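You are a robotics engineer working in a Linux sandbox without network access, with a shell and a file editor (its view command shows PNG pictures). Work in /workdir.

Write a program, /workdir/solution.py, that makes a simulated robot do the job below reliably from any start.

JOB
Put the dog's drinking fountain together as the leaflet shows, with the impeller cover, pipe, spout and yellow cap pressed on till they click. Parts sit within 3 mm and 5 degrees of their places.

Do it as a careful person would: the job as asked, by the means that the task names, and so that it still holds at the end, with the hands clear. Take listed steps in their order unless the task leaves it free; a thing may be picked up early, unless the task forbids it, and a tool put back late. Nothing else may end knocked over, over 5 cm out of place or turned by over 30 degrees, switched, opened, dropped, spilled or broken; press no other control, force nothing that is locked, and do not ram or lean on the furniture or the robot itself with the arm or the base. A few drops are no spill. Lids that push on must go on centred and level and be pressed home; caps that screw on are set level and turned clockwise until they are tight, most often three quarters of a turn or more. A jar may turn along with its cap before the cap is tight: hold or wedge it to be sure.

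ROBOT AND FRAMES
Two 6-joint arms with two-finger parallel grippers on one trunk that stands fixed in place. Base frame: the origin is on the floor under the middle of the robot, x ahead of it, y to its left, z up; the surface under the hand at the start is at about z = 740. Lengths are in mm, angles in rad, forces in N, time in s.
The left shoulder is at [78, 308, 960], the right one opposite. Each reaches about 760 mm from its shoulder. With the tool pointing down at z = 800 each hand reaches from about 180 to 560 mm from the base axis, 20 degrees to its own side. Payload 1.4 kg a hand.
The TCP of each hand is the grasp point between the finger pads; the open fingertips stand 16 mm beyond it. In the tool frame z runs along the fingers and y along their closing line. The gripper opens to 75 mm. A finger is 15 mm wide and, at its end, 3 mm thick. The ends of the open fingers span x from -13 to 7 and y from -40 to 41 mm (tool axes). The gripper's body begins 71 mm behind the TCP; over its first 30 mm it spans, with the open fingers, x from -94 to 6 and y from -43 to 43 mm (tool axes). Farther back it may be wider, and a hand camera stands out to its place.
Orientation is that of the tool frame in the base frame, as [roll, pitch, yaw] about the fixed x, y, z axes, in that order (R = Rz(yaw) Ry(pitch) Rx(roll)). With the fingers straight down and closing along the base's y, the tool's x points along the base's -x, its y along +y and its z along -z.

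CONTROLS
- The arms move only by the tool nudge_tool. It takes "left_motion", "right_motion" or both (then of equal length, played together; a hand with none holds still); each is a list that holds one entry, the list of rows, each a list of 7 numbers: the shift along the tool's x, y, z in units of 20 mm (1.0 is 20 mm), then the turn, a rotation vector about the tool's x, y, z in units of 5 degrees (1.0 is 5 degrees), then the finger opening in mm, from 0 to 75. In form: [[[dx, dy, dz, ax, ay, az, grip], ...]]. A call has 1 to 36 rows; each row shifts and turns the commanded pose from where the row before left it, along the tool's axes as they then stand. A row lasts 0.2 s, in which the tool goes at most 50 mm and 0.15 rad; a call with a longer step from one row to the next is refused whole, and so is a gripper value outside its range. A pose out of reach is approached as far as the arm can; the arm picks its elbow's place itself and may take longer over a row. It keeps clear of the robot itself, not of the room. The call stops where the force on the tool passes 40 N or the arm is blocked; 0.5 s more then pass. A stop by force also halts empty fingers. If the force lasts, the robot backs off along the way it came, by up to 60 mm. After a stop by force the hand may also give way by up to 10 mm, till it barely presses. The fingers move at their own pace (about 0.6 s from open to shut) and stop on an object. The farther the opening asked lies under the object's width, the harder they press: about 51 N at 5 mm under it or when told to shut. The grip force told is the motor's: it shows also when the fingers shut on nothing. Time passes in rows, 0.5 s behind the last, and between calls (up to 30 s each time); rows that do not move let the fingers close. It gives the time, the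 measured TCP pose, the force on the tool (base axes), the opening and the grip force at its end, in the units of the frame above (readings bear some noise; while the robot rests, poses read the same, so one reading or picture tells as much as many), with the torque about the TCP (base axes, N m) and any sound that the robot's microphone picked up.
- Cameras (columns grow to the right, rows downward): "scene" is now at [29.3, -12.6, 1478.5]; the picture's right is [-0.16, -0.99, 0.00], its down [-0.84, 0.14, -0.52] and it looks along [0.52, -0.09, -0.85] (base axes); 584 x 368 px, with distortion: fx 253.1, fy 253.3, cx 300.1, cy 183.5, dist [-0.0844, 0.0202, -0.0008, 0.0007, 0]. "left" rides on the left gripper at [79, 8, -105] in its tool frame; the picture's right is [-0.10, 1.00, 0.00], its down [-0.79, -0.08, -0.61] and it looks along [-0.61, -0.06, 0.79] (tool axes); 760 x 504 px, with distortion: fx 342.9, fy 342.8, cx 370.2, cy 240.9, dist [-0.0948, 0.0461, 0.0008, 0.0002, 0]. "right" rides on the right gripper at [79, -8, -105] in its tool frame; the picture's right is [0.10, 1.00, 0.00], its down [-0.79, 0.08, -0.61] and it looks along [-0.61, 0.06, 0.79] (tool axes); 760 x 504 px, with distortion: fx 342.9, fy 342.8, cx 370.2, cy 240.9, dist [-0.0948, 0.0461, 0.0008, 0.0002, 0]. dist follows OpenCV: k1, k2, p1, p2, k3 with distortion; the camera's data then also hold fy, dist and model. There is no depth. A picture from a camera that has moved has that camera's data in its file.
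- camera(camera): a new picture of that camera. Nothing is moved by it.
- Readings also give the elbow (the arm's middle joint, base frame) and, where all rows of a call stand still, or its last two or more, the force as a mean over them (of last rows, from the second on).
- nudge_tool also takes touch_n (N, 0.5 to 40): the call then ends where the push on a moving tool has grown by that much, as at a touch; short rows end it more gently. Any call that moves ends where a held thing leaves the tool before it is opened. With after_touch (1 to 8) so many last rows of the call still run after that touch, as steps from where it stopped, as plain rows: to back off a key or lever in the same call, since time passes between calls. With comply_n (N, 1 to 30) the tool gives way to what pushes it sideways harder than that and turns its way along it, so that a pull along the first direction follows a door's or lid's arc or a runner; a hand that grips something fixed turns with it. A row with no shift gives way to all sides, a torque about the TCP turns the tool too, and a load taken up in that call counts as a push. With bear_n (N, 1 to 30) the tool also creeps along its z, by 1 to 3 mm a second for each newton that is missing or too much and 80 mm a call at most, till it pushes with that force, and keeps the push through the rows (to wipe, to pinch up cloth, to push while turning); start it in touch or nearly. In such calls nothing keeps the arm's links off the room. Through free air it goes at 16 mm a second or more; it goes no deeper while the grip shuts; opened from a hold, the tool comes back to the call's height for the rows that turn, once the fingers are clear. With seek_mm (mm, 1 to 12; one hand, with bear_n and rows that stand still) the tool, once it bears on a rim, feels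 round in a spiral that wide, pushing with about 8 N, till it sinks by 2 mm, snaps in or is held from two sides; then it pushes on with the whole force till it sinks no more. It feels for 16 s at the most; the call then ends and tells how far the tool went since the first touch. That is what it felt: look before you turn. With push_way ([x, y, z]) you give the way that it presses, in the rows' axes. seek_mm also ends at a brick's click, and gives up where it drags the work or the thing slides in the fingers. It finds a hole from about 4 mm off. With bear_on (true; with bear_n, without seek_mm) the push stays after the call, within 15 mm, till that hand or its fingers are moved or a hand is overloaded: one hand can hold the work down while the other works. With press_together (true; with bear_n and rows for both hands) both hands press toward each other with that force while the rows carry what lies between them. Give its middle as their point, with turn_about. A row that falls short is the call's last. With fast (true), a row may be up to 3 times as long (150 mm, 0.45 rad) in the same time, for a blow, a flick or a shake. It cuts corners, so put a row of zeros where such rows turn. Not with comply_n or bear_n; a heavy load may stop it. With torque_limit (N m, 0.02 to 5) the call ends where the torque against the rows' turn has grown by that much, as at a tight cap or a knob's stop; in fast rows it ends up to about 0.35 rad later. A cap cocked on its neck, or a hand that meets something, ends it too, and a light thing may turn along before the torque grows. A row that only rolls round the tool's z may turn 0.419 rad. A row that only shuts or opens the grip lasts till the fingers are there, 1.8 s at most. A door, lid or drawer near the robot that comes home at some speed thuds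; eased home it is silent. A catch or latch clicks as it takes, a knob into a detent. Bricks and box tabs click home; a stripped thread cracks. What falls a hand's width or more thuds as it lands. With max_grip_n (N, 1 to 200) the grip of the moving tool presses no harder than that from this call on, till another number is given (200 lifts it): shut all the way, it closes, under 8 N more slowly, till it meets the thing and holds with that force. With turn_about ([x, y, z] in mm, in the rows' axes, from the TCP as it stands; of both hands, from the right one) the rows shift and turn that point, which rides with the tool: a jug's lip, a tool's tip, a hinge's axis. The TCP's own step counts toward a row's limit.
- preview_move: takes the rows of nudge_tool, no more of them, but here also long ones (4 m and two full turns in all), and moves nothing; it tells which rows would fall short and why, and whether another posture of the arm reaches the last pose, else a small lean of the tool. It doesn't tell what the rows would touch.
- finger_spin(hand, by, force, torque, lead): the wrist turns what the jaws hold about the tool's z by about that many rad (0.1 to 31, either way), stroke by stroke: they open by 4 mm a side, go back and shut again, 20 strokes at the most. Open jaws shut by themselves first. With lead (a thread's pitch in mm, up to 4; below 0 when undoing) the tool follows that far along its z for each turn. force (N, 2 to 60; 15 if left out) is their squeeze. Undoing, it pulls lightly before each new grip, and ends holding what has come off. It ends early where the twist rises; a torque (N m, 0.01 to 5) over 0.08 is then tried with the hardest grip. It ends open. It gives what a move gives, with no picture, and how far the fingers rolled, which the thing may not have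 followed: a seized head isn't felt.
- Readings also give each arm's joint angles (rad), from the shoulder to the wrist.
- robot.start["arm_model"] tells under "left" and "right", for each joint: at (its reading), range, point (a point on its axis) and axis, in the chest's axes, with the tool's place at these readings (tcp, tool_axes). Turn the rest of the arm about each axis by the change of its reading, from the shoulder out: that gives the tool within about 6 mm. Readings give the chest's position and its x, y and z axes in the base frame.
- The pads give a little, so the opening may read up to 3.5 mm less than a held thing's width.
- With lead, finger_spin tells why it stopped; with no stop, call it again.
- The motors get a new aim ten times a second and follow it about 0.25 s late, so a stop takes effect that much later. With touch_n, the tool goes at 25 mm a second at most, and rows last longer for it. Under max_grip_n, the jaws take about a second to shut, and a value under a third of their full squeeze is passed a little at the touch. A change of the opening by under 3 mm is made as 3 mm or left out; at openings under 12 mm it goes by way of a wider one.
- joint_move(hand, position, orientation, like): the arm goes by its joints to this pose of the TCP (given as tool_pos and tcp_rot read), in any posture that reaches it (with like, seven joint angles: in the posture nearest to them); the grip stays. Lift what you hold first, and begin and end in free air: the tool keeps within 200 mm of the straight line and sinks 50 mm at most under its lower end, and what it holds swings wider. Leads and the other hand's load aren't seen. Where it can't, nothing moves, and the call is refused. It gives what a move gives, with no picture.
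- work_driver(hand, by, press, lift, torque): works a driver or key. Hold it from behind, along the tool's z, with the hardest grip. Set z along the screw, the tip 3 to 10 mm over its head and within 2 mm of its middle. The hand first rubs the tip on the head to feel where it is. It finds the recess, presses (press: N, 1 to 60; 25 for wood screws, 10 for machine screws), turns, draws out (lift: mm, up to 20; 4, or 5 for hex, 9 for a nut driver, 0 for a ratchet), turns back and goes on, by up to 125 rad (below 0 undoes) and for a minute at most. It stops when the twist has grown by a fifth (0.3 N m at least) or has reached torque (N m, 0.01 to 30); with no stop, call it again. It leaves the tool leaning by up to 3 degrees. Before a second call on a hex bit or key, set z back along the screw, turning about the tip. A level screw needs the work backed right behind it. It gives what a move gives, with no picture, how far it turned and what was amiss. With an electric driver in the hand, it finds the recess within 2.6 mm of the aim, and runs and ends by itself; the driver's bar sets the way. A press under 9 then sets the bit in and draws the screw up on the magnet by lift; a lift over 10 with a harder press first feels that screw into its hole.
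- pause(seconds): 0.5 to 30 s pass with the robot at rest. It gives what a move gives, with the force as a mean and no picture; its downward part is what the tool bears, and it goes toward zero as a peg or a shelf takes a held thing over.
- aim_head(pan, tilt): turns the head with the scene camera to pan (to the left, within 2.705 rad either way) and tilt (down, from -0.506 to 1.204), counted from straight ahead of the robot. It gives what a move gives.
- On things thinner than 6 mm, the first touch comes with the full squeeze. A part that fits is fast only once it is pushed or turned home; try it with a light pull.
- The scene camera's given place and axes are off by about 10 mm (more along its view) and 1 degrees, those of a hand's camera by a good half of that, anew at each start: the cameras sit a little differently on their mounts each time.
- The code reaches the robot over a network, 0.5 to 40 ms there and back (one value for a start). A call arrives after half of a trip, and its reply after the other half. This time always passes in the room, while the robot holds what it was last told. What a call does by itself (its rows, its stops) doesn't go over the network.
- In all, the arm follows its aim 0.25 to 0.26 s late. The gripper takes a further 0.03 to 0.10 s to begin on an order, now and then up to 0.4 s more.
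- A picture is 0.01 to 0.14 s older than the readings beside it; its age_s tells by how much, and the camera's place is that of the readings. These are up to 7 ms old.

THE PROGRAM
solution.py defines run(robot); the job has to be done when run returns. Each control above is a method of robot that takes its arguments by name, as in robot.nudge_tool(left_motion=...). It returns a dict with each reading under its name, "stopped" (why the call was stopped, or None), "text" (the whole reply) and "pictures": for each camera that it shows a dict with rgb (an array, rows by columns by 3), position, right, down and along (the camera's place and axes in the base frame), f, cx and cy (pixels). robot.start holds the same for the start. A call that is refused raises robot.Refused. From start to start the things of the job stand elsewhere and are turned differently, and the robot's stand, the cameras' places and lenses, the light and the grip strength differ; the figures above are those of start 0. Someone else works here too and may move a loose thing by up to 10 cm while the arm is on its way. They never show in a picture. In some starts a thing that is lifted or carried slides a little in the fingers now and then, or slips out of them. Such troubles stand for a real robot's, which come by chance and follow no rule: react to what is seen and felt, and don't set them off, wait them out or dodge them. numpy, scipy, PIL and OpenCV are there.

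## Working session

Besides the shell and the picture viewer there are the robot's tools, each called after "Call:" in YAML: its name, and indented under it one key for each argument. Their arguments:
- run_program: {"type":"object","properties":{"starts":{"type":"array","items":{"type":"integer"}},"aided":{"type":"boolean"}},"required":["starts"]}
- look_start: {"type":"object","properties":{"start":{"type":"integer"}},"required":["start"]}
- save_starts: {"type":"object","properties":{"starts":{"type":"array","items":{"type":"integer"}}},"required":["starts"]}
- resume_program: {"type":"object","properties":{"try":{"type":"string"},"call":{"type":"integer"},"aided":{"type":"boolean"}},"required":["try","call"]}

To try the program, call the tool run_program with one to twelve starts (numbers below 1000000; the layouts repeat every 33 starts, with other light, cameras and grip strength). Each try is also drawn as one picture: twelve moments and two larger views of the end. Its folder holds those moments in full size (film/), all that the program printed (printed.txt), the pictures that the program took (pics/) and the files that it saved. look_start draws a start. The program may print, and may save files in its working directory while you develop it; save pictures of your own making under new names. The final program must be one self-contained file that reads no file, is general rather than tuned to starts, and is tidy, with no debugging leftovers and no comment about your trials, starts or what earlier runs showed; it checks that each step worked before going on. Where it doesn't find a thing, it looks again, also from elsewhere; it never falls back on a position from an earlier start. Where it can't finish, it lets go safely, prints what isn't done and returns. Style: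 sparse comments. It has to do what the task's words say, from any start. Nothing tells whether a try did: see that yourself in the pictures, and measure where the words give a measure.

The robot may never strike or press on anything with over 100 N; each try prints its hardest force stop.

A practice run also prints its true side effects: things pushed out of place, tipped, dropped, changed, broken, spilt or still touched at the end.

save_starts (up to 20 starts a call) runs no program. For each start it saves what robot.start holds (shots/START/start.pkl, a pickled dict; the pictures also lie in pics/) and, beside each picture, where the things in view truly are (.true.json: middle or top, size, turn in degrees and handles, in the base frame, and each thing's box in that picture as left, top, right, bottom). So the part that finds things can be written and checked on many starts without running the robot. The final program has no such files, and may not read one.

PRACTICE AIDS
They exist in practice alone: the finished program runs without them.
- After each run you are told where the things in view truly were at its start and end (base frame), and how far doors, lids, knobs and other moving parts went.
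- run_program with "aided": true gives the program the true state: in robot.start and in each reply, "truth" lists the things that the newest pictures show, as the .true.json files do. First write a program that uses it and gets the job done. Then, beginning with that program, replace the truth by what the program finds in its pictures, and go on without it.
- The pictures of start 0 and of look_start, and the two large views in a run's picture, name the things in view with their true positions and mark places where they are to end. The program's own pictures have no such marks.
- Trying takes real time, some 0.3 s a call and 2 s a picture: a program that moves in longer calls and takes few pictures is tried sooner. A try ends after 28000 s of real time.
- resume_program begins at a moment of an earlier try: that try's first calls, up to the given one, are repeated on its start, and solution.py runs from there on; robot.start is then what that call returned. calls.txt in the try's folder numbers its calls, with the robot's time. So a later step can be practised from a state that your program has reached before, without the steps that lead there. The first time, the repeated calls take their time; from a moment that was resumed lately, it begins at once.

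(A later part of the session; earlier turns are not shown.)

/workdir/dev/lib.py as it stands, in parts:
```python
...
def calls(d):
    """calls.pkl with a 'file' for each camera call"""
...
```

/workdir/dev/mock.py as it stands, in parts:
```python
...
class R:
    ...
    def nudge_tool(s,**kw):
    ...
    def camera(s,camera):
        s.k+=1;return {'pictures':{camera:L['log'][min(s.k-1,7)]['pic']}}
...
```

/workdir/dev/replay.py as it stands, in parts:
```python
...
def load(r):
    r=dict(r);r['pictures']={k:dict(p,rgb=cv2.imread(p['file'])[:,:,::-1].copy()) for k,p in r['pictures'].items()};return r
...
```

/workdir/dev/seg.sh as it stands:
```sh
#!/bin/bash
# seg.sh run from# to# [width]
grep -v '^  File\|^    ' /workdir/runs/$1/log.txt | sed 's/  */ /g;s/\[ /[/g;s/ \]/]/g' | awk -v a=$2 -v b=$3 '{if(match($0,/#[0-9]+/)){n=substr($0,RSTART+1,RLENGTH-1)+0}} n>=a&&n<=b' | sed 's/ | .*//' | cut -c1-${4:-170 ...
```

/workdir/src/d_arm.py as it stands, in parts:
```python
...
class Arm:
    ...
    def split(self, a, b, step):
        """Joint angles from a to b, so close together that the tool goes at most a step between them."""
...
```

View /workdir/out/a.png

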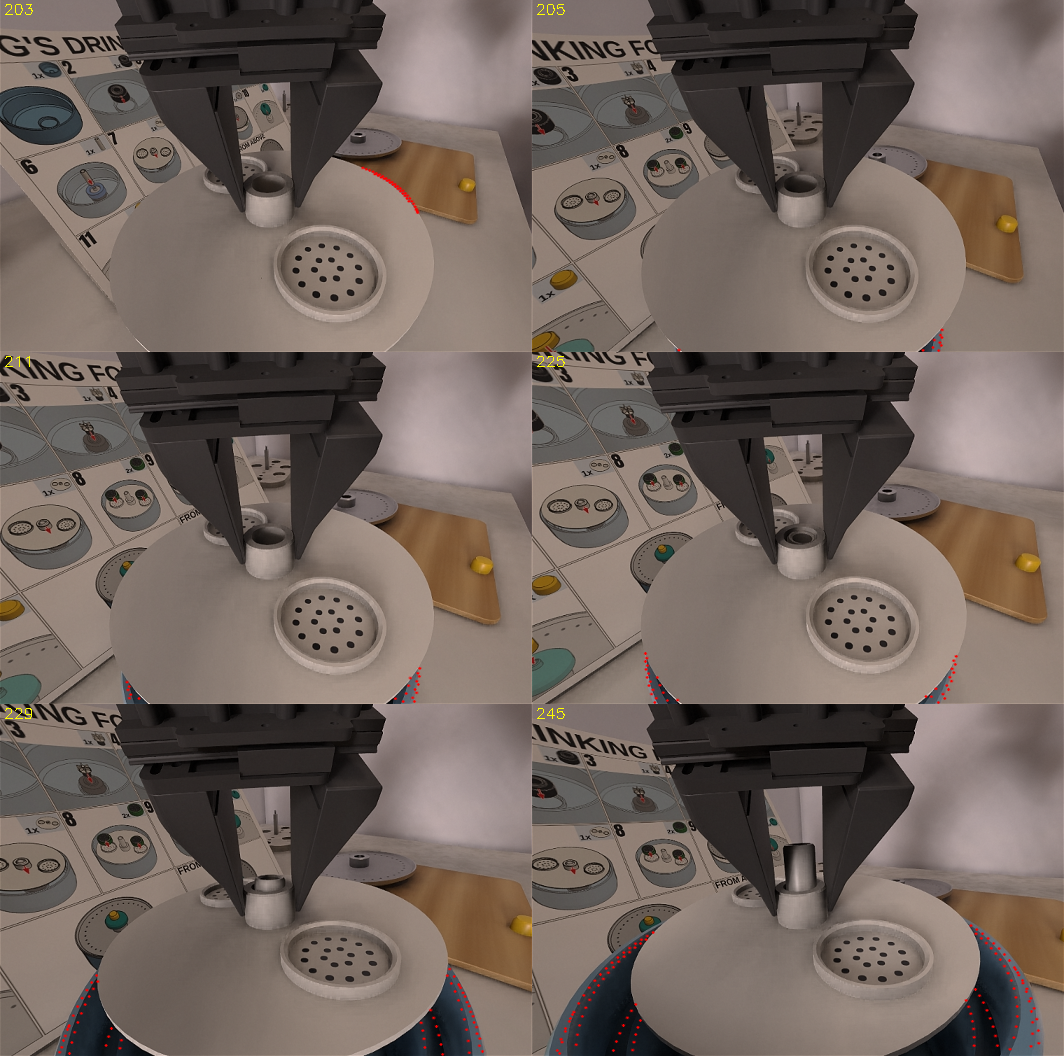

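```bash
cd /workdir; cat > dev/t62.py <<'E'
import pickle,sys,numpy as np
np.set_printoptions(suppress=True,precision=1,linewidth=200)
L=pickle.load(open(f'/workdir/runs/{sys.argv[1]}/calls.pkl','rb'))
names=sys.argv[4].split(',')
for n in range(int(sys.argv[2]),int(sys.argv[3])+1):
    name,kw,r=L[n];th=r.get('truth');th=th.get('things',[]) if isinstance(th,dict) else th or []
    s=' '.join('%s %s t%s'%(t['name'].split()[-1],t['centre'],t['tilt']) for t in th if any(k in t['name'] for k in names))
    print(n,name[:6],s)
E
python3 dev/t62.py 025_start205 186 248 pipe,motor,plate,basin | grep camera
```

```text
186 camera basin [440.0, -65.0, 786.0] t0 motor [440.0, -66.0, 762.0] t1 plate [502.0, 255.0, 761.0] t0 pipe [441.0, -67.0, 830.0] t1
189 camera basin [440.0, -65.0, 786.0] t0 motor [440.0, -66.0, 762.0] t0 plate [502.0, 255.0, 761.0] t0 pipe [440.0, -66.0, 830.0] t0
191 camera basin [440.0, -65.0, 786.0] t0 motor [440.0, -66.0, 762.0] t0 plate [502.0, 255.0, 761.0] t0 pipe [440.0, -66.0, 830.0] t0
193 camera basin [440.0, -65.0, 786.0] t0 motor [440.0, -66.0, 762.0] t0 plate [502.0, 255.0, 761.0] t0 pipe [440.0, -66.0, 830.0] t0
195 camera basin [440.0, -65.0, 786.0] t0 motor [440.0, -66.0, 762.0] t0 plate [502.0, 255.0, 761.0] t0 pipe [440.0, -66.0, 830.0] t0
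197 camera basin [440.0, -65.0, 786.0] t0 motor [440.0, -66.0, 762.0] t0 plate [502.0, 255.0, 761.0] t0 pipe [440.0, -66.0, 830.0] t0
201 camera basin [440.0, -65.0, 786.0] t0 motor [440.0, -66.0, 762.0] t0 plate [497.0, 255.0, 780.0] t1 pipe [440.0, -66.0, 830.0] t0
203 camera basin [440.0, -65.0, 786.0] t0 motor [440.0, -66.0, 762.0] t0 plate [432.0, 44.0, 907.0] t1 pipe [440.0, -66.0, 830.0] t0
205 camera basin [440.0, -65.0, 786.0] t0 motor [440.0, -66.0, 762.0] t0 plate [439.0, -66.0, 906.0] t1 pipe [440.0, -66.0, 830.0] t0
207 camera basin [440.0, -65.0, 786.0] t0 motor [440.0, -66.0, 762.0] t0 plate [437.0, -65.0, 886.0] t0 pipe [440.0, -66.0, 830.0] t0
209 camera basin [440.0, -65.0, 786.0] t0 motor [440.0, -66.0, 762.0] t0 plate [439.0, -67.0, 885.0] t1 pipe [440.0, -66.0, 830.0] t0
211 camera basin [440.0, -65.0, 786.0] t0 motor [440.0, -66.0, 762.0] t0 plate [438.0, -68.0, 880.0] t0 pipe [440.0, -66.0, 830.0] t0
213 camera basin [440.0, -65.0, 786.0] t0 motor [440.0, -66.0, 762.0] t1 plate [440.0, -69.0, 878.0] t1 pipe [440.0, -67.0, 830.0] t1
215 camera basin [440.0, -65.0, 786.0] t0 motor [439.0, -60.0, 775.0] t2 plate [438.0, -66.0, 891.0] t0 pipe [439.0, -62.0, 843.0] t2
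217 camera basin [440.0, -65.0, 786.0] t0 motor [441.0, -57.0, 771.0] t5 plate [440.0, -68.0, 887.0] t1 pipe [441.0, -63.0, 838.0] t5
219 camera basin [440.0, -65.0, 786.0] t0 motor [441.0, -57.0, 771.0] t5 plate [440.0, -68.0, 887.0] t1 pipe [441.0, -63.0, 838.0] t5
221 camera basin [440.0, -65.0, 786.0] t0 motor [441.0, -58.0, 771.0] t8 plate [442.0, -74.0, 887.0] t2 pipe [442.0, -67.0, 838.0] t8
223 camera basin [440.0, -65.0, 786.0] t0 motor [441.0, -57.0, 770.0] t6 plate [439.0, -70.0, 886.0] t1 pipe [440.0, -64.0, 838.0] t6
225 camera basin [440.0, -65.0, 786.0] t0 motor [440.0, -58.0, 771.0] t6 plate [437.0, -66.0, 863.0] t1 pipe [438.0, -64.0, 838.0] t6
229 camera basin [440.0, -65.0, 786.0] t0 motor [441.0, -67.0, 765.0] t12 plate [451.0, -83.0, 853.0] t7 pipe [448.0, -79.0, 832.0] t12
231 camera basin [440.0, -65.0, 786.0] t0 motor [429.0, -56.0, 782.0] t4 plate [433.0, -59.0, 873.0] t4 pipe [432.0, -59.0, 850.0] t4
233 camera basin [440.0, -65.0, 786.0] t0 motor [432.0, -61.0, 783.0] t2 plate [435.0, -62.0, 873.0] t2 pipe [434.0, -63.0, 851.0] t2
235 camera basin [440.0, -65.0, 786.0] t0 motor [436.0, -65.0, 784.0] t1 plate [437.0, -64.0, 874.0] t1 pipe [437.0, -65.0, 851.0] t1
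237 camera basin [440.0, -65.0, 786.0] t0 motor [436.0, -68.0, 787.0] t1 plate [437.0, -66.0, 878.0] t0 pipe [437.0, -67.0, 855.0] t1
239 camera basin [440.0, -65.0, 786.0] t0 motor [437.0, -74.0, 788.0] t4 plate [438.0, -67.0, 879.0] t0 pipe [438.0, -69.0, 855.0] t4
241 camera basin [440.0, -65.0, 786.0] t0 motor [436.0, -77.0, 775.0] t6 plate [439.0, -68.0, 866.0] t0 pipe [438.0, -70.0, 843.0] t6
245 camera basin [440.0, -65.0, 786.0] t0 motor [447.0, -80.0, 771.0] t0 plate [448.0, -80.0, 842.0] t5 pipe [447.0, -80.0, 839.0] t0
247 camera basin [440.0, -65.0, 786.0] t0 motor [442.0, -65.0, 777.0] t3 plate [436.0, -66.0, 891.0] t0 pipe [439.0, -66.0, 845.0] t3
```

```bash
cd /workdir; python3 dev/t61.py plate,dish 019 020 021 022 023 024 025; grep -l BASIN runs/02*/log.txt | head
```

```text
== plate
020_start100 #242 h65 rel [-0.6  0.3] true off [ 0. -1.] miss [ 6.7 -5.4 14. ] basin seen 0
020_start103 #200 h66 rel [-0.4 -0.7] true off [ 0.  -1.1] miss [ 3.5 -0.9  8.3] basin seen 1
020_start113 #289 h50 rel [-0.6 -0.3] true off [-1. -1.] miss [ 16.1 -14.7  44.5] basin seen 0
020_start113 #304 h52 rel [-0.4 -0.4] true off [ 1.  -1.1] miss [ 2.8 -1.3 22.1] basin seen 6
021_start132 #179 h66 rel [-0.6 -1.4] true off [ 0. -2.] miss [ 0.9 -3.3  8. ] basin seen 0
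021_start132 #181 h58 rel [-0.2 -1.8] true off [ 2.1 -5.1] miss [ 2.5 -2.  26.9] basin seen 0
021_start150 #219 h48 rel [-0.6 -1.2] true off [-1.1 -2. ] miss [-0.2 -0.7 19.1] basin seen 0
runs/021_start155/log.txt
runs/021_start156/log.txt
runs/023_start175/log.txt
runs/024_start187/log.txt
runs/024_start188/log.txtTraceback (most recent call last):
  File "/workdir/dev/t61.py", line 9, in <module>
    for l in open(d+'/log.txt'):
             ~~~~^^^^^^^^^^^^^^
FileNotFoundError: [Errno 2] No such file or directory: '/workdir/runs/022_start135/log.txt'
```

```bash
cd /workdir; python3 dev/t61.py plate,dish 020 021 023 024 025; grep -h -B2 -A2 BASIN runs/02[1345]*/log.txt | sed 's/  */ /g' | cut -c1-150 | head -40
```

```text
== plate
020_start100 #242 h65 rel [-0.6  0.3] true off [ 0. -1.] miss [ 6.7 -5.4 14. ] basin seen 0
020_start103 #200 h66 rel [-0.4 -0.7] true off [ 0.  -1.1] miss [ 3.5 -0.9  8.3] basin seen 1
020_start113 #289 h50 rel [-0.6 -0.3] true off [-1. -1.] miss [ 16.1 -14.7  44.5] basin seen 0
020_start113 #304 h52 rel [-0.4 -0.4] true off [ 1.  -1.1] miss [ 2.8 -1.3 22.1] basin seen 6
021_start132 #179 h66 rel [-0.6 -1.4] true off [ 0. -2.] miss [ 0.9 -3.3  8. ] basin seen 0
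021_start132 #181 h58 rel [-0.2 -1.8] true off [ 2.1 -5.1] miss [ 2.5 -2.  26.9] basin seen 0
021_start150 #219 h48 rel [-0.6 -1.2] true off [-1.1 -2. ] miss [-0.2 -0.7 19.1] basin seen 0
023_start163 #209 h51 rel [-1.6 -2.2] true off [ 1.1 -4.1] miss [ 0.3  0.9 15.6] basin seen 0
023_start175 #361 h64 rel [-0.  -1.5] true off [-0.1 -1.1] miss [ 1.7 -2.1  9.4] basin seen 2
023_start175 #363 h59 rel [ 0.1 -1.5] true off [ 2.1 -4.1] miss [ 10.1 -10.2  43.7] basin seen 2
023_start175 #378 h54 rel [ 0.2 -0.4] true off [ 2.  -1.1] miss [ 0.9 -1.  20.4] basin seen 6
024_start182 #197 h51 rel [-0.1 -0.3] true off [-1.1  0. ] miss [ 4.3 -1.8 38. ] basin seen 0
024_start195 #245 h51 rel [-0.6 -0.1] true off [-1.1  0. ] miss [-0.2 -0.9 17.2] basin seen 0
025_start199 #218 h52 rel [0.1 0.2] true off [0. 1.] miss [ 0.5 -0.4 18.8] basin seen 0
025_start203 #207 h50 rel [-0.7 -0.6] true off [-1.1 -1. ] miss [ 0.  -0.5 18.2] basin seen 0
025_start205 #212 h64 rel [-1.3 -2.1] true off [-2.1 -3.1] miss [ 1.5 -1.8 11.7] basin seen 0
025_start205 #226 h47 rel [-1.2 -2.5] true off [-3.2 -1.1] miss [  9.6 -18.   38.3] basin seen 0
025_start205 #242 h51 rel [-1.3 -3. ] true off [-1. -3.] miss [  7.4 -10.5  25.9] basin seen 0
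025_start205 #256 h69 rel [-1.2 -1.4] true off [ 2.2 -3.1] miss [10.2 -6.2 16.7] basin seen 0
025_start205 #268 h48 rel [-1.  -0.9] true off [-2.2  0.1] miss [ 1.7 -2.5 13.7] basin seen 0
025_start205 #310 h51 rel [-1.1  0.7] true off [-1.1  1. ] miss [ 0.1  0.8 10.3] basin seen 1
025_start205 #356 h49 rel [ 0.1 -0. ] true off [-0.1  0.1] miss [0.9 3.2 9.1] basin seen 0
025_start205 #397 h51 rel [-0.  -0.5] true off [0.  0.1] miss [2.1 2.7 9.6] basin seen 0
025_start205 #446 h47 rel [-0.3 -0.4] true off [-1.1  0.1] miss [ 0.8  0.8 17.8] basin seen 0
025_start210 #196 h67 rel [-0.7 -0.6] true off [ 0. -1.] miss [ 1.5 -0.2  8.6] basin seen 0
56 rel mean [-0.6 -0.3] sd [0.6 0.9] |rel| pct [0.9 1.5 2.  2.5] |true off| [1.1 1.9 2.2 2.5] basin seen [50  5  1]
0 50 1.3112080943414994
1 6 0.8841191473249896
== dish
021_start147 #375 h29 rel [ 1.9 -0.8] true off [ 0.8 -1. ] miss [ 2.2  1.2 19.7] basin seen 0
021_start155 #415 h30 rel [-1.6  1. ] true off [-1.1  2. ] miss [ 0.1  0.6 26.7] basin seen 0
023_start163 #295 h32 rel [0.4 1.2] true off [0.9 1. ] miss [ 2.   1.  31.4] basin seen 0
024_start164 #291 h34 rel [ 0.  -0.2] true off [3.  1.1] miss [ 6.2  2.3 24.7] basin seen 0
024_start188 #304 h31 rel [-2.2 -1. ] true off [-2.1  0. ] miss [ 1.   0.9 11.1] basin seen 0
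025_start198 #310 h33 rel [-1.6 -1.3] true off [ 0.1 -1. ] miss [ 2.7  0.2 32.3] basin seen 0
025_start207 #351 h33 rel [-1.9 -0.7] true off [1.1 0.1] miss [ 5.2  2.7 16.2] basin seen 0
55 rel mean [-0.3 -0. ] sd [0.9 1.1] |rel| pct [1.  1.7 2.2 2.8] |true off| [1.1 2.  2.3 3.3] basin seen [50  5]
0 50 1.4954597955144098
1 5 0.693461526610445
 look #481 t530 w20.8 cap [409.9 -35. 885. ] t0.8 s0.75 true[0.1 0. 1. ] t1 seat[-0. -0.3 -0.9] relerr[-1.1 -0.6 2.9] | boa48 dis65 spo68 cap75
 release #481 t530
 BASIN basin [409.8 -34.8 786.2] t0.2 s0.67 MISS1 true[ 1.2 0.8 -0.2] t0
 look #484 t532 w29.7 cap [409.9 -34.4 886.3] t0.5 s0.65 true[ 1.1 1.4 -0.3] t0 seat[0.2 0.3 0.4] relerr[-0.2 0.8 1.6] | boa48 dis70 spo62 cap65 -bas
 TAMP #484 t532
 BASIN basin [409.8 -34.6 786.2] t0.2 s0.67 MISS1 true[ 1.2 0.6 -0.2] t0
 look #487 t535 w5.6 cap [409.8 -34.4 887.4] t0.7 s0.74 true[ 1.2 1.4 -1.4] t0 seat[0.1 0.1 1.4] relerr[-0.1 1. 0.6] | boa45 dis63 spo66 cap74 -bas
 BASIN basin [409.8 -34.6 786.2] t0.2 s0.67 MISS1 true[ 1.2 0.6 -0.2] t0
 look #489 t537 w5.6 cap [409.7 -34.6 887.8] t0.7 s0.74 true[ 1.3 1.6 -1.8] t0 seat[-0. 0. 1.8] relerr[0. 1.1 0.2] | boa49 dis60 spo71 cap74 -bas
 BASIN basin [409.8 -34.6 786.2] t0.2 s0.67 MISS1 true[ 1.2 0.6 -0.2] t0
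 look #491 t539 w5.6 cap [409.7 -34.7 888. ] t0.7 s0.76 true[ 1.3 1.7 -2. ] t0 seat[-0.1 -0.1 2.1] relerr[ 0.1 1.2 -0.1] | boa57 dis64 spo69 cap76 -ba
 slid #492 t541 F[2.5 1.7 2.5] miss [ 0.2 -0.5 1.2]
--
 push [ -0. -0. -17.] #495 t544 F[-0.5 0. 12.6]
 relax #496 t546 F[-4.9 -3.8 -1.4]
 BASIN basin [409.8 -34.6 786.2] t0.2 s0.67 MISS1 true[ 1.2 0.6 -0.2] t0
 look #498 t546 w5.6 cap [409.3 -35.4 887.5] t1.0 s0.75 true[ 1.7 1.4 -3.5] t0 seat[-0.5 -0.6 1.6] relerr[ 0.5 0.8 -1.6] | boa58 dis58 spo70 cap75 -ba
 OK #498 t546 cap [409.3 -35.4 887.5] t1.0 s0.75 true[ 1.7 1.4 -3.5] t0 [-0.5 -0.6 1.6] 79/91 TRUE r0 z0 t0
--
 look #427 t454 w20.8 cap [407.7 -92.7 884.3] t0.9 s0.65 true[ 0.3 1.7 -0.3] t0 seat[-0.1 0. -1.1] relerr[0. 0.1 1.1] | boa57 dis72 spo78 cap65
 release #427 t454
 BASIN basin [407.8 -92.6 786. ] t0.2 s0.62 MISS1 true[ 0.2 1.6 -0. ] t0
 look #430 t457 w29.6 cap [407.1 -93.2 887.2] t0.8 s0.66 true[ 0.9 2.2 -3.2] t0 seat[-0.6 -0.4 1.7] relerr[ 0.6 0.5 -1.7] | boa60 dis72 spo77 cap66 -b
 OK #430 t457 cap [407.1 -93.2 887.2] t0.8 s0.66 true[ 0.9 2.2 -3.2] t0 [-0.6 -0.4 1.7] 69/93 TRUE r0 z0 t0
--
 took #250 t258 w16.1
 look #252 t259 w16.1 pipe [359. 2. 801.5] t0.1 s0.69 true[ 4. -1. -2.5] t0 | bas71 boa72 pip69 fil68 fil61
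 BASIN basin [ 496.6 -130.6 786.1] t0.2 s0.71 MISS1 true[ 1.4 -0.4 -0.1] t0
 look #254 t262 w16.1 pipe [ 498. -130.8 901.6] t0.6 s0.69 true[13. 2.8 10.4] t3 seat[ 1.1 0.1 71.8] relerr[11.2 4.2 10.2] | boa48!34 pip69 -bas -cov 
 look #256 t264 w16.1 pipe [ 494.7 -132.2 852.5] t0.1 s0.68 true[ 4.3 -0.8 -2.5] t1 seat[-2.9 -1.6 22.7] relerr[ 2.8 0.6 -2.7] | bas69 boa45 cov54 rin
--
 took #442 t425 w39.8
 look #444 t426 w39.8 filter [283. -78.8 768.9] t0.3 s0.74 true[ 2. -1.2 -0.9] t0 | boa52 pla61 fil68 fil74
 BASIN basin [ 497.6 -131.4 786.1] t0.2 s0.67 MISS1 true[ 0.4 -0.6 -0.1] t0
 look #446 t428 w39.8 filter [ 474.2 -179.9 909.6] t1.0 s0.72 true[17.8 4.9 19.4] t4 seat[-3.5 -0.6 90.1] relerr[16.8 5.3 20. ] | fil72 -bas -boa
 look #448 t431 w39.8 filter [ 480.7 -177.7 842.6] t0.9 s0.65 true[ 1.3 -1.3 -0.6] t1 seat[ 3.4 1.7 23. ] relerr[ 0.2 -0.8 0. ] | bas64 pip61!25 pla52
--
 look #322 t335 w49.7 spout [380.9 -39. 871.4] t0.3 s0.61 true[ 1.1 1. -1.4] t1 seat[-1.4 -1.6 0.9] relerr[ 1.6 0.3 -1.1] | boa60 dis68 spo61
 release #322 t335
 BASIN basin [381.6 -37.4 786. ] t0.2 s0.59 MISS1 true[0.4 1.4 0. ] t0
```

```bash
cd /workdir; bash dev/seg.sh 020_start113 284 312 160; python3 dev/t62.py 020_start113 284 310 pipe,motor,plate | grep camera; echo; bash dev/seg.sh 023_start175 358 384 160;  python3 dev/t62.py 023_start175 358 382 pipe,motor,plate | grep camera
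```

```text
 look #284 t280 w29.3 plate [554.2 -76.4 881.2] t0.3 s0.59 true[-0.2 1.4 -1.2] t0 seat[-1.1 0.4 63.] relerr[-0.9 -0.3 -1.]
 look #286 t280 w29.3 plate [555.5 -76.8 882.1] t0.1 s0.59 true[0.5 1.8 -0.1] t0 seat[0.2 -0.2 63.9] relerr[-0.3 0.1 0.1]
 slid #287 t282 F[-2.4 2.4 -1.9] w29.3 off[-0.6 -0.2 49.6] tilt0.2 miss [-0.5 -0.2 -0.4]
 look #288 t282 w29.3 plate [554.9 -76.9 868.] t0.1 s0.60 true[0.1 0.9 0.] t0 seat[-0.3 -0.3 49.8] relerr[-0.7 -0.7 0.2]
 slid #289 t284 F[-0.2 0. 6.6] w29.3 off[18.4 -16.5 44.1] tilt6.8 miss [16.1 -14.7 44.5]
 relax #290 t286 F[2.4 -2.4 -1.7] w29.2 off[19.5 -16.6 47.4] tilt7.1
 look #291 t286 w29.2 plate [571.6 -91.6 865.3] t2.5 s0.48 true[-0.6 0.6 -1.3] t2 seat[15.9 -14.7 47.2] relerr[-1.4 -1.1 -1.1]
 look #293 t287 w29.2 plate [549.4 -77. 885.] t1.8 s0.60 true[-0.4 1. -1.] t2 seat[-7.1 0.1 66.8] relerr[-0.2 -0.9 -0.8]
 look #295 t288 w29.2 plate [553.7 -76.6 885.] t0.7 s0.53 true[-0.7 -0.4 -0.] t1 seat[-2.6 -1.6 66.8] relerr[-0.6 -0.3 0.2]
 look #297 t289 w29.2 plate [555. -75.6 885.1] t0.3 s0.58 true[-1. -0.4 -0.1] t0 seat[-1.3 -0.3 66.9] relerr[-0.8 -0.6 0.1]
 look #299 t290 w29.2 plate [555.4 -74.7 881.9] t0.3 s0.58 true[-0.4 -0.3 0.1] t0 seat[-0.9 0.7 63.7] relerr[-0.2 -0.7 0.3]
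 look #301 t290 w29.2 plate [556. -75.4 882.2] t0.2 s0.58 true[-1. 0.4 -1.2] t0 seat[-0.2 0. 64.] relerr[-0.8 -0.1 -1.]
 slid #302 t292 F[-2.6 1.7 -0.6] w29.2 off[1. -0.3 51.7] tilt0.2 miss [1. -0.3 1.6]
 look #303 t292 w29.2 plate [557.3 -76.1 870.4] t0.2 s0.59 true[-0.3 0.1 -0.4] t0 seat[1.1 -0.7 52.2] relerr[-0.1 -0.4 -0.2]
 slid #304 t295 F[-7.2 4.7 5.8] w29.2 off[3.2 -1.6 20.8] tilt1.1 miss [2.8 -1.3 22.1]
 push [-0. -0. -7.] #305 t297 F[-5.9 4.5 9.8] w29.2 off[3.2 -1. 18.4] tilt1.4
 push [-0. -0. -12.] #306 t298 F[-8.3 4.7 17.2] w29.2 off[2.7 -0.6 16.2] tilt1.2
 push [-0. -0. -17.] #307 t300 F[-11. 7.1 20.7] w29.2 off[2.3 -0.2 14.3] tilt1.2
 relax #308 t302 F[-2.2 0.4 -0.4] w29.2 off[4.4 -2.4 23.2] tilt2.1
 look #309 t302 w29.2 plate [560.2 -78. 840.3] t3.5 s0.44 true[-1.2 0. -0.3] t3 seat[3.3 -2.7 22.1] relerr[0.3 0.2 -0.1]
 release #309 t302
 look #312 t304 w38.2 plate [559.8 -77.9 840.3] t3.5 s0.44 MISS1 true[-4.8 1.9 -22.3] t0 seat[3.3 -2.7 22.1] relerr[-3.7 2.2 -22.1]
 recapture plate [556.1 -75.4 818.7] t0.1 s0.79 true[-1.1 -0.6 -0.7] t0
 OK #312 t304 plate [556.1 -75.4 818.7] t0.1 s0.79 true[-1.1 -0.6 -0.7] t0 [-1. 0.1 0.5] 79/99 TRUE r1 z0 t0
== carbon filter #312 t304
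 plan left cost 3.2 lean 14 [368. -4. 740.]
284 camera motor [555.0, -75.0, 762.0] t0 plate [554.0, -75.0, 880.0] t0 pipe [555.0, -75.0, 830.0] t0
286 camera motor [555.0, -75.0, 762.0] t0 plate [556.0, -75.0, 882.0] t0 pipe [555.0, -75.0, 830.0] t0
288 camera motor [555.0, -75.0, 762.0] t0 plate [555.0, -76.0, 868.0] t0 pipe [555.0, -75.0, 830.0] t0
291 camera motor [558.0, -77.0, 766.0] t12 plate [571.0, -91.0, 864.0] t2 pipe [567.0, -87.0, 832.0] t12
293 camera motor [546.0, -72.0, 786.0] t2 plate [549.0, -76.0, 884.0] t2 pipe [548.0, -74.0, 853.0] t2
295 camera motor [549.0, -72.0, 786.0] t4 plate [553.0, -77.0, 885.0] t1 pipe [551.0, -75.0, 854.0] t4
297 camera motor [549.0, -67.0, 785.0] t6 plate [554.0, -76.0, 885.0] t0 pipe [552.0, -73.0, 853.0] t6
299 camera motor [549.0, -66.0, 783.0] t6 plate [555.0, -75.0, 882.0] t0 pipe [553.0, -72.0, 850.0] t6
301 camera motor [549.0, -67.0, 782.0] t6 plate [555.0, -75.0, 881.0] t0 pipe [553.0, -73.0, 850.0] t6
303 camera motor [550.0, -66.0, 771.0] t7 plate [557.0, -76.0, 870.0] t0 pipe [555.0, -73.0, 838.0] t7
309 camera motor [557.0, -76.0, 763.0] t2 plate [559.0, -78.0, 840.0] t3 pipe [559.0, -77.0, 830.0] t2

 look #358 t339 w29.1 plate [495.9 -131. 885.6] t0.2 s0.50 true[2.1 -1. -1.6] t0 seat[-0.1 0.7 67.4] relerr[-0. -1.7 -1.4]
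 look #360 t340 w29.1 plate [496.2 -131.7 882.7] t0.1 s0.51 true[1.8 -0.3 -0.7] t0 seat[0.2 0. 64.5] relerr[-0.3 -1.1 -0.5]
 slid #361 t341 F[2.2 -1. 1.2] w29.1 off[1.9 -2.3 59.5] tilt0.9 miss [1.7 -2.1 9.4]
 look #362 t341 w29.1 plate [497.5 -134. 877.2] t0.9 s0.51 true[2.5 -1. -1.2] t1 seat[1.5 -2.4 59.1] relerr[0.6 -1.7 -1.1]
 slid #363 t344 F[-2.4 3. 7.3] w29.1 off[11.6 -11.7 43.] tilt5.2 miss [10.1 -10.2 43.7]
 relax #364 t345 F[0.2 0.3 -1.7] w29.1 off[11.4 -9.6 44.2] tilt5.0
 look #365 t345 w29.1 plate [505.6 -140.1 860.7] t0.5 s0.52 true[1.4 -1.9 0.3] t1 seat[8.4 -9.7 42.5] relerr[0.5 -1.3 0.5]
 look #367 t347 w29.1 plate [495.7 -130.3 893.8] t0.2 s0.54 true[1.3 -1.7 -0.8] t0 seat[-1.2 0.5 75.6] relerr[0.2 -1.5 -0.6]
 look #369 t348 w29.1 plate [496.2 -129.2 889.8] t0.1 s0.54 true[0.8 -1.8 -0.8] t0 seat[-0.3 0.1 71.6] relerr[-0.8 -0.1 -0.6]
 look #371 t349 w29.1 plate [495.6 -129.2 882.7] t0.1 s0.54 true[1.4 -1.8 -0.7] t0 seat[-1.1 0.4 64.6] relerr[0. -0.5 -0.6]
 look #373 t350 w29.1 plate [495.7 -129.3 882.] t0.1 s0.53 true[1.3 -1.7 -0.] t0 seat[-1.1 0.5 63.8] relerr[-0. -0.6 0.2]
 look #375 t351 w29.1 plate [496.5 -129.7 883.4] t0.4 s0.53 true[1.5 -1.3 -0.4] t1 seat[-0.2 0.3 65.2] relerr[0.2 -0.3 -0.2]
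 slid #376 t352 F[0.1 0.8 0.1] w29.1 off[1.8 -0.6 53.9] tilt0.3 miss [1.7 -0.5 3.9]
 look #377 t352 w29.1 plate [498.4 -130.7 872.3] t0.3 s0.54 true[1.6 -1.3 -0.3] t0 seat[1.6 -0.7 54.1] relerr[0.4 -0.4 -0.1]
 slid #378 t355 F[-5.4 4.6 5.2] w29.1 off[1. -1.2 19.] tilt0.5 miss [0.9 -1. 20.4]
 push [-0. -0. -7.] #379 t357 F[-4. 3.7 11.8] w29.1 off[-0.2 -0.1 14.] tilt0.4
 relax #380 t358 F[-2.5 2.3 -1.2] w29.1 off[0. -0.1 16.3] tilt0.5
 look #381 t358 w29.1 plate [497.5 -130.6 833.4] t6.0 s0.53 true[1.5 -1.4 -0.4] t6 seat[1.1 -0.7 15.3] relerr[0.8 -0.2 -0.2]
 release #381 t358
 look #384 t360 w38.2 plate [498. -131.6 818.8] t1.1 s0.44 true[1. -1.4 -0.8] t0 seat[0.9 -0.8 0.6] relerr[0.2 -0.4 -0.6]
 OK #384 t360 plate [498. -131.6 818.8] t1.1 s0.44 true[1. -1.4 -0.8] t0 [0.9 -0.8 0.6] 47/89 TRUE r1 z0 t0
== carbon filter #384 t360
 plan left cost 1.1 lean 35 seat
358 camera motor [499.0, -132.0, 762.0] t0 plate [498.0, -132.0, 884.0] t0 pipe [499.0, -132.0, 830.0] t0
360 camera motor [499.0, -132.0, 762.0] t0 plate [498.0, -132.0, 882.0] t0 pipe [499.0, -132.0, 830.0] t0
362 camera motor [499.0, -132.0, 762.0] t1 plate [500.0, -135.0, 876.0] t1 pipe [499.0, -133.0, 830.0] t1
365 camera motor [500.0, -133.0, 764.0] t7 plate [507.0, -142.0, 861.0] t1 pipe [504.0, -139.0, 831.0] t7
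367 camera motor [499.0, -132.0, 762.0] t0 plate [497.0, -132.0, 893.0] t0 pipe [499.0, -132.0, 830.0] t0
369 camera motor [499.0, -132.0, 762.0] t0 plate [497.0, -131.0, 889.0] t0 pipe [499.0, -132.0, 830.0] t0
371 camera motor [499.0, -132.0, 762.0] t0 plate [497.0, -131.0, 882.0] t0 pipe [499.0, -132.0, 830.0] t0
373 camera motor [499.0, -132.0, 762.0] t0 plate [497.0, -131.0, 882.0] t0 pipe [499.0, -132.0, 830.0] t0
375 camera motor [499.0, -132.0, 762.0] t0 plate [498.0, -131.0, 883.0] t1 pipe [499.0, -132.0, 830.0] t0
377 camera motor [499.0, -132.0, 762.0] t0 plate [500.0, -132.0, 872.0] t0 pipe [499.0, -132.0, 830.0] t0
381 camera motor [499.0, -133.0, 762.0] t1 plate [499.0, -132.0, 833.0] t6 pipe [499.0, -132.0, 830.0] t1
```

```bash
cd /workdir; bash dev/seg.sh 024_start182 193 203 160; python3 dev/t62.py 024_start182 193 203 pipe,motor,plate | grep camera; echo; bash dev/seg.sh 023_start163 291 302 160;  python3 dev/t62.py 023_start163 291 302 pipe,motor,dish | grep camera;echo;  bash dev/seg.sh 025_start198 306 316 160;  python3 dev/t62.py 025_start198 306 316 pipe,motor,dish | grep camera
```

```text
 look #194 t221 w28.8 plate [380.9 -40.5 882.3] t0.1 s0.66 true[1.1 -0.5 -1.3] t0 seat[-0.6 0.4 64.3] relerr[-0.5 -0.4 -1.3]
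 slid #195 t223 F[-0.8 0. -1.5] w28.8 off[-1.3 -0. 50.8] tilt0.1 miss [-1.3 -0. 0.8]
 look #196 t223 w28.8 plate [380.2 -40.7 868.8] t0.1 s0.66 true[1.8 -0.3 -0.8] t0 seat[-1.3 0.2 50.8] relerr[0.2 -0.2 -0.8]
 slid #197 t225 F[-2.4 1.5 11.7] w28.8 off[5.2 -2.5 36.6] tilt2.6 miss [4.3 -1.8 38.]
 push [-0. -0. -7.] #198 t226 F[-1.1 1.1 20.] w28.8 off[3.9 -2.7 35.6] tilt2.5
 relax #199 t228 F[-2.4 2.4 -1.3] w28.8 off[3.8 -0.5 38.1] tilt2.7
 look #200 t228 w28.8 plate [384.5 -41. 855.] t2.7 s0.66 true[2.5 0. -0.] t3 seat[2.3 -0.1 37.] relerr[2.2 -0.1 -0.]
 release #200 t228
 look #203 t230 w37.8 plate [383.6 -40.5 855.] t2.7 s0.66 MISS1 true[-0.6 -0.5 -37.] t0 seat[2.3 -0.1 37.] relerr[-1.8 -0.1 -37.]
 recapture plate [381.2 -40.6 818.8] t0.1 s0.79 true[1.8 -0.4 -0.8] t0
 OK #203 t230 plate [381.2 -40.6 818.8] t0.1 s0.79 true[1.8 -0.4 -0.8] t0 [-0.7 -0. 0.8] 80/97 TRUE r0 z0 t0
== carbon filter #203 t230
 plan left cost 0.4 lean 7 seat
194 camera motor [383.0, -41.0, 762.0] t0 plate [382.0, -41.0, 881.0] t0 pipe [383.0, -41.0, 830.0] t0
196 camera motor [383.0, -41.0, 762.0] t0 plate [382.0, -41.0, 868.0] t0 pipe [383.0, -41.0, 830.0] t0
200 camera motor [384.0, -41.0, 763.0] t2 plate [387.0, -41.0, 855.0] t3 pipe [386.0, -41.0, 830.0] t2
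203 camera motor [383.0, -42.0, 762.0] t0 plate [383.0, -41.0, 818.0] t0 pipe [383.0, -42.0, 830.0] t0

 look #292 t317 w35.3 dish [463.2 -42.8 883.1] t0.2 s0.64 true[0.8 2.8 -1.1] t0 seat[-0.2 0.1 44.] relerr[0.1 0.9 -1.]
 slid #293 t318 F[2. 1. -0.1] w35.3 off[0.4 -0.6 32.1] tilt0.1 miss [0.4 -0.5 2.1]
 look #294 t318 w35.3 dish [463.8 -43.3 871.1] t0.1 s0.66 true[1.2 3.3 -1.1] t0 seat[0.4 -0.4 32.] relerr[0.5 1.4 -1.]
 slid #295 t320 F[-1.2 0.4 9.8] w35.3 off[3. 1.5 30.] tilt2.2 miss [2. 1. 31.4]
 push [-0. -0. -7.] #296 t321 F[-3.5 -1.3 12.] w35.3 off[3.2 0.9 28.6] tilt2.0
 relax #297 t322 F[-6.5 -4.4 -2.9] w35.3 off[4.1 -0.6 30.] tilt1.8
 look #298 t322 w35.3 dish [465.7 -44.3 869.8] t4.9 s0.65 true[1.3 3.3 -0.8] t5 seat[1.4 -2. 30.7] relerr[0.6 1.3 -0.7]
 release #298 t322
 look #301 t325 w44.1 dish [465.7 -44.3 869.8] t4.9 s0.65 MISS1 true[-1.7 3.3 -30.8] t0 seat[1.4 -2. 30.7] relerr[-2.4 1.3 -30.7]
 recapture dish [464.3 -43.2 837.1] t0.3 s0.58 true[-0.3 2.2 1.9] t0
 OK #301 t325 dish [464.3 -43.2 837.1] t0.3 s0.58 true[-0.3 2.2 1.9] t0 [1.1 -0.1 -2.] 60/95 TRUE r0 z0 t0
== spout #301 t325
 plan right cost 1.4 lean 10 seat
292 camera motor [464.0, -41.0, 762.0] t0 dish [464.0, -40.0, 882.0] t0 pipe [464.0, -41.0, 830.0] t0
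294 camera motor [464.0, -41.0, 762.0] t0 dish [465.0, -40.0, 870.0] t0 pipe [464.0, -41.0, 830.0] t0
298 camera motor [465.0, -41.0, 762.0] t1 dish [467.0, -41.0, 869.0] t5 pipe [466.0, -42.0, 830.0] t1
301 camera motor [464.0, -41.0, 762.0] t0 dish [464.0, -41.0, 839.0] t0 pipe [464.0, -41.0, 830.0] t0

 look #307 t312 w35.1 dish [507.3 -132.4 883.5] t0.2 s0.58 true[-2.3 -0.6 1.5] t0 seat[-0.8 -0.3 44.5] relerr[-1.2 -1.7 1.5]
 slid #308 t314 F[0.9 0.6 1.] w35.1 off[1.6 0.5 32.9] tilt0.5 miss [1.3 0.4 2.8]
 look #309 t314 w35.1 dish [509.8 -131.7 872.1] t0.6 s0.60 true[-2.8 -0.3 0.9] t0 seat[1.8 0.4 33.1] relerr[-1.7 -1.4 0.9]
 slid #310 t316 F[-1. -1.1 12.8] w35.1 off[3.8 0.6 31.] tilt2.2 miss [2.7 0.2 32.3]
 push [-0. -0. -7.] #311 t317 F[1.6 -0.4 6.7] w35.4 off[0.5 0.6 -2.9] tilt0.5
 relax #312 t318 F[-1.7 -0.1 -1.4] w35.1 off[1.1 0.6 -1.6] tilt0.2
 look #313 t318 w35.1 dish [509.5 -131.4 838.3] t0.5 s0.54 true[-2.5 -0.6 0.7] t0 seat[2.5 0.3 -0.8] relerr[-2.5 -1.2 0.8]
 release #313 t318
 look #316 t320 w44.2 dish [508.5 -132. 838.4] t0.4 s0.55 true[-1.5 -0. 0.6] t0 seat[1.7 -0.3 -0.6] relerr[-1.7 -0.7 0.6]
 OK #316 t320 dish [508.5 -132. 838.4] t0.4 s0.55 true[-1.5 -0. 0.6] t0 [1.7 -0.3 -0.6] 55/98 TRUE r1 z0 t0
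== spout #316 t320
 plan right cost 0.9 lean 14 seat
307 camera motor [508.0, -132.0, 762.0] t0 dish [505.0, -133.0, 885.0] t0 pipe [508.0, -132.0, 830.0] t0
309 camera motor [508.0, -132.0, 762.0] t1 dish [507.0, -132.0, 873.0] t0 pipe [509.0, -132.0, 830.0] t1
313 camera motor [506.0, -132.0, 762.0] t0 dish [507.0, -132.0, 839.0] t0 pipe [506.0, -132.0, 830.0] t0
316 camera motor [506.0, -132.0, 762.0] t0 dish [507.0, -132.0, 839.0] t0 pipe [506.0, -132.0, 830.0] t0
```

```bash
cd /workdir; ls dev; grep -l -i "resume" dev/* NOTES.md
```

```text
__pycache__
ba.py
ba2.py
base.py
build.sh
e1.py
e2.py
e3.py
e4.py
e5.py
e6.py
head.py
kin.py
layouts.py
layouts2.py
lg.sh
lib.py
mk.sh
mock.py
mont.py
p1.py
p2.py
p3.py
p4.py
p5.py
p6.py
p7.py
p8.py
p9.py
pics.py
replay.py
ring.sh
seg.sh
shapes0.py
shapes1.py
sm.py
src_p7
sub.py
t1.py
t10.py
t11.py
t12.py
t13.py
t14.py
t2.py
t20.py
t21.py
t22.py
t23.py
t24.py
t25.py
t26.py
t27.py
t3.py
t30.py
t31.py
t32.py
t33.py
t34.py
t35.py
t36.py
t37.py
t38.py
t39.py
t4.py
t40.py
t41.py
t42.py
t43.py
t44.py
t45.py
t46.py
t47.py
t48.py
t49.py
t5.py
t50.py
t6.py
t60.py
t61.py
t62.py
t7.py
t8.py
t9.py
truth.py
unused.py
vis.py
x1.py
z_debug.py
grep: dev/src_p7: Is a directory
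```

```bash
cd /workdir; sed -n 60,154p src/a_geo.py; sed -n 286,292p runs/020_start113/calls.txt | cut -c1-200
```

```text
    return X @ T[:3, :3].T + T[:3, 3]


def nudged(T, x):
    """T shifted by x[:3] and turned about its own origin by x[3:], in the outer axes."""
    return frame(rod(x[3:]) @ T[:3, :3], T[:3, 3] + x[:3])


def between(A, B):
    return np.r_[B[:3, 3] - A[:3, 3], rotvec(B[:3, :3] @ A[:3, :3].T)]


def lever(d):
    """Carries a small motion over to a point that lies d away."""
    A = np.eye(6)
    A[:3, 3:] = -skew(d)
    return A


def tilt(T):
    return np.arccos(np.clip(T[2, 2], -1, 1))


def aligned(T, axis=UP):
    """T turned the shortest way till its z lies along axis."""
    c = np.cross(T[:3, 2], axis)
    if norm(c) < 1e-9:
        c = T[:3, 0] * 1e-9
    return frame(rod(c / norm(c) * np.arctan2(norm(c), T[:3, 2] @ axis)) @ T[:3, :3], T[:3, 3])


def pointing(p, heading, lean):
    """Tool pose with the fingers down, leaning forward along the heading."""
    return shift(*p) @ turn(2, heading) @ turn(1, -lean) @ frame(DOWN)


class Chain:
    """Kinematics of one arm: a yaw joint, three pitch joints and a two-joint wrist."""
    JOINTS = [0, 1, 3, 4, 5, 6]

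    def __init__(self, start, hand):
        m = start['arm_model'][hand]
        self.limits = np.array(m['range'])[self.JOINTS]
        self.axes = np.array(m['axis'])[self.JOINTS]
        self.points = np.array(m['point'])[self.JOINTS] + start['chest position']
        self.home = frame(Rotation.from_matrix(np.array(m['tool_axes']).T).as_matrix(),
                          np.add(m['tcp'], start['chest position']))
        self.home, self.axes, self.points = self.links(-np.array(m['at'])[self.JOINTS])
        self.axes, self.home[:3, :3] = np.rint(self.axes), np.rint(self.home[:3, :3])
        self.points[1:, 1] = self.points[0, 1]
        self.points[4] = self.points[5] = self.points[5, 0], self.points[0, 1], self.points[5, 2]
        self.base = self.points[0, :2]

    def links(self, q):
        T, axes, points = np.eye(4), [], []
        for a, p, angle in zip(self.axes, self.points, q):
            axes.append(T[:3, :3] @ a)
            points.append(app(T, p))
            R = rod(unit(a) * angle)
            T = T @ frame(R, p - R @ p)
        return T @ self.home, np.array(axes), np.array(points)

    def fk(self, q):
        return self.links(q)[0]

    def jacobian(self, q):
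        T, axes, points = self.links(q)
        return np.vstack([np.cross(axes, T[:3, 3] - points).T, axes.T])

    def ik(self, T, offsets=0.):
        """Joint angles for one pose or a stack of them, and the room (rad) to the nearest limit."""
        P, side = self.points, self.axes[0, 2]
        R = T[..., :3, :3]
        w = T[..., :3, 3] + R @ app(inv(self.home), P[5]) - [*self.base, P[1, 2]]
        yaw = np.arctan2(w[..., 1], w[..., 0])
        ahead = np.cos(yaw)[..., None] * R[..., 0, :] + np.sin(yaw)[..., None] * R[..., 1, :]
        across = np.cos(yaw) * R[..., 1, 2] - np.sin(yaw) * R[..., 0, 2]
        pitch = np.arctan2(ahead[..., 2], R[..., 2, 2]) % (2 * np.pi)
        pin = np.cos(pitch)[..., None] * ahead - np.sin(pitch)[..., None] * R[..., 2, :]
        upper, fore, palm = (complex(*(P[j] - P[i])[[2, 0]]) for i, j in ((1, 2), (2, 3), (3, 5)))
        goal = w[..., 2] + 1j * (np.hypot(w[..., 0], w[..., 1]) - P[1, 0] + P[0, 0]) - palm * np.exp(1j * pitch)
        c = (abs(goal) ** 2 - abs(upper) ** 2 - abs(fore) ** 2) / (2 * abs(upper * fore))
        bend = np.arccos(np.clip(c, -1, 1))
        elbow = bend - np.angle(fore / upper)
        shoulder = np.angle(goal / (upper + fore * np.exp(1j * elbow)))
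        q = np.stack([side * yaw, shoulder, elbow, pitch - shoulder - elbow, np.arccos(np.clip(side * across, -1, 1)),
                      np.arctan2(-side * pin[..., 1], pin[..., 0])], -1) - offsets
        room = np.minimum(q - self.limits[:, 0], self.limits[:, 1] - q).min(-1)
        return q, np.min([room, np.where(c < 1, bend / 2, 1 - c) - 0.15, (self.body_gap(T) - 6) / 200], 0)

    def body_gap(self, T):
        """How far the gripper and its camera stay from the shelf that the arms stand on, and from the arm's foot."""
        palm, camera = (T[..., :3, :3] @ p + T[..., :3, 3] - self.points[1] for p in ([-35, 0, -53], [86, 0, -121]))
        shelf = [np.hypot((p[..., 0] - 61).clip(0), p[..., 2] + 126) - r for p, r in ((palm, 92), (camera, 42))]
        return np.min([*shelf, norm(camera + [20, 0, 6]) - 79], 0)
286 280.4 s camera
287 281.9 s nudge_tool
288 281.9 s camera
289 284.4 s nudge_tool
290 285.6 s nudge_tool
291 285.6 s camera
292 286.7 s nudge_tool
```

```bash
cd /workdir; cat > dev/mkx.py <<'E'
import pickle,sys,numpy as np
cases={'020_start113':288,'023_start175':362,'023_start163':294,'024_start182':196,'025_start205':213,'025_start198':309}
D={}
for d,n in cases.items():
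    L=pickle.load(open(f'/workdir/runs/{d}/calls.pkl','rb'))
    m=n+1 if d!='025_start205' else 226
    kw=L[m][1];k=[k for k in kw if 'motion' in k][0]
    D[round(L[n][2]['time_s'])]=(k,np.round(kw[k][0],4).tolist());print(d,round(L[n][2]['time_s']),len(kw[k][0]),kw[k][0][0])
open('/workdir/solution.py','w').write(f'''import numpy as np
D={D!r}
GRIP={sys.argv[1]}
def run(robot):
    k,rows=D[round(robot.start['time_s'])];h=k.split('_')[0];p0=np.array(robot.start[h+'_tool_pos'])
    def say(r):
        t=robot.camera(camera=h).get('truth');t=t['things'] if isinstance(t,dict) else t
        print(np.round(r[h+'_tool_pos']-p0,1),r[h+'_ft_force'],r[h+'_width'],r[h+'_finger_force'],r['stopped'],[(x['name'][-5:],x['centre'],x['tilt']) for x in t if x['name'][-4:] in ('otor','late','dish')])
    if GRIP: say(robot.nudge_tool(**{{k:[[[0]*7]]}},max_grip_n=GRIP))
    say(robot.nudge_tool(**{{k:[rows]}}))
''')
E
python3 dev/mkx.py 3
```

```text
Traceback (most recent call last):
  File "/workdir/dev/mkx.py", line 8, in <module>
    D[round(L[n][2]['time_s'])]=(k,np.round(kw[k][0],4).tolist());print(d,round(L[n][2]['time_s']),len(kw[k][0]),kw[k][0][0])
            ~~~~~~~^^^^^^^^^^
KeyError: 'time_s'
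```

Call:
resume_program:
  try: "020_start113"
  call: 288
  aided: true

```text
start 113: the program ran to its end; ended at 282 s after 0 calls; force stops 0; side effects: fountain tray is still touched; picture: runs/026_start113/film.png
truly, at the start (base frame, mm): fountain basin middle [556.0, -75.0, 786.0], turned -91.0 degrees; pump motor middle [350.0, 127.0, 760.0], turned -116.0 degrees; pump impeller middle [447.0, 74.0, 763.0], turned 89.0 degrees; foam ring middle [362.0, -345.0, 761.0], turned 22.0 degrees; filter plate middle [550.0, 340.0, 761.0], turned 35.0 degrees; carbon filter middle [550.0, 171.0, 758.0], turned 109.0 degrees; carbon filter middle [355.0, 226.0, 756.0], turned 49.0 degrees; drinking dish middle [533.0, -462.0, 762.0], turned -142.0 degrees; impeller cover middle [520.0, 98.0, 764.0], turned -90.0 degrees; riser pipe middle [585.0, 97.0, 788.0], turned -90.0 degrees; dome spout middle [515.0, -233.0, 761.0], turned 112.0 degrees; spout cap middle [410.0, -313.0, 757.0], turned 6.0 degrees; drying board middle [486.0, 208.0, 744.0], turned -90.0 degrees; drying board middle [501.0, -390.0, 744.0], turned -70.0 degrees
truly, at the end (base frame, mm): fountain basin middle [556.0, -75.0, 786.0], turned -91.0 degrees; pump motor middle [555.0, -75.0, 762.0], turned 168.0 degrees; foam ring middle [555.0, -75.0, 784.0], turned 36.0 degrees; filter plate middle [555.0, -76.0, 868.0], turned -9.0 degrees; carbon filter middle [550.0, 171.0, 758.0], turned 109.0 degrees; carbon filter middle [355.0, 226.0, 756.0], turned 49.0 degrees; drinking dish middle [533.0, -462.0, 762.0], turned -142.0 degrees; impeller cover middle [555.0, -75.0, 788.0], turned -115.0 degrees; riser pipe middle [555.0, -75.0, 830.0], turned -126.0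 degrees; dome spout middle [515.0, -233.0, 761.0], turned 112.0 degrees; spout cap middle [410.0, -313.0, 757.0], turned 6.0 degrees; leaflet middle [803.0, -76.0, 873.0], turned -95.0 degrees; drying board middle [486.0, 208.0, 744.0], turned -90.0 degrees; drying board middle [501.0, -390.0, 744.0], turned -70.0 degrees
ERR KeyError('right') None
```

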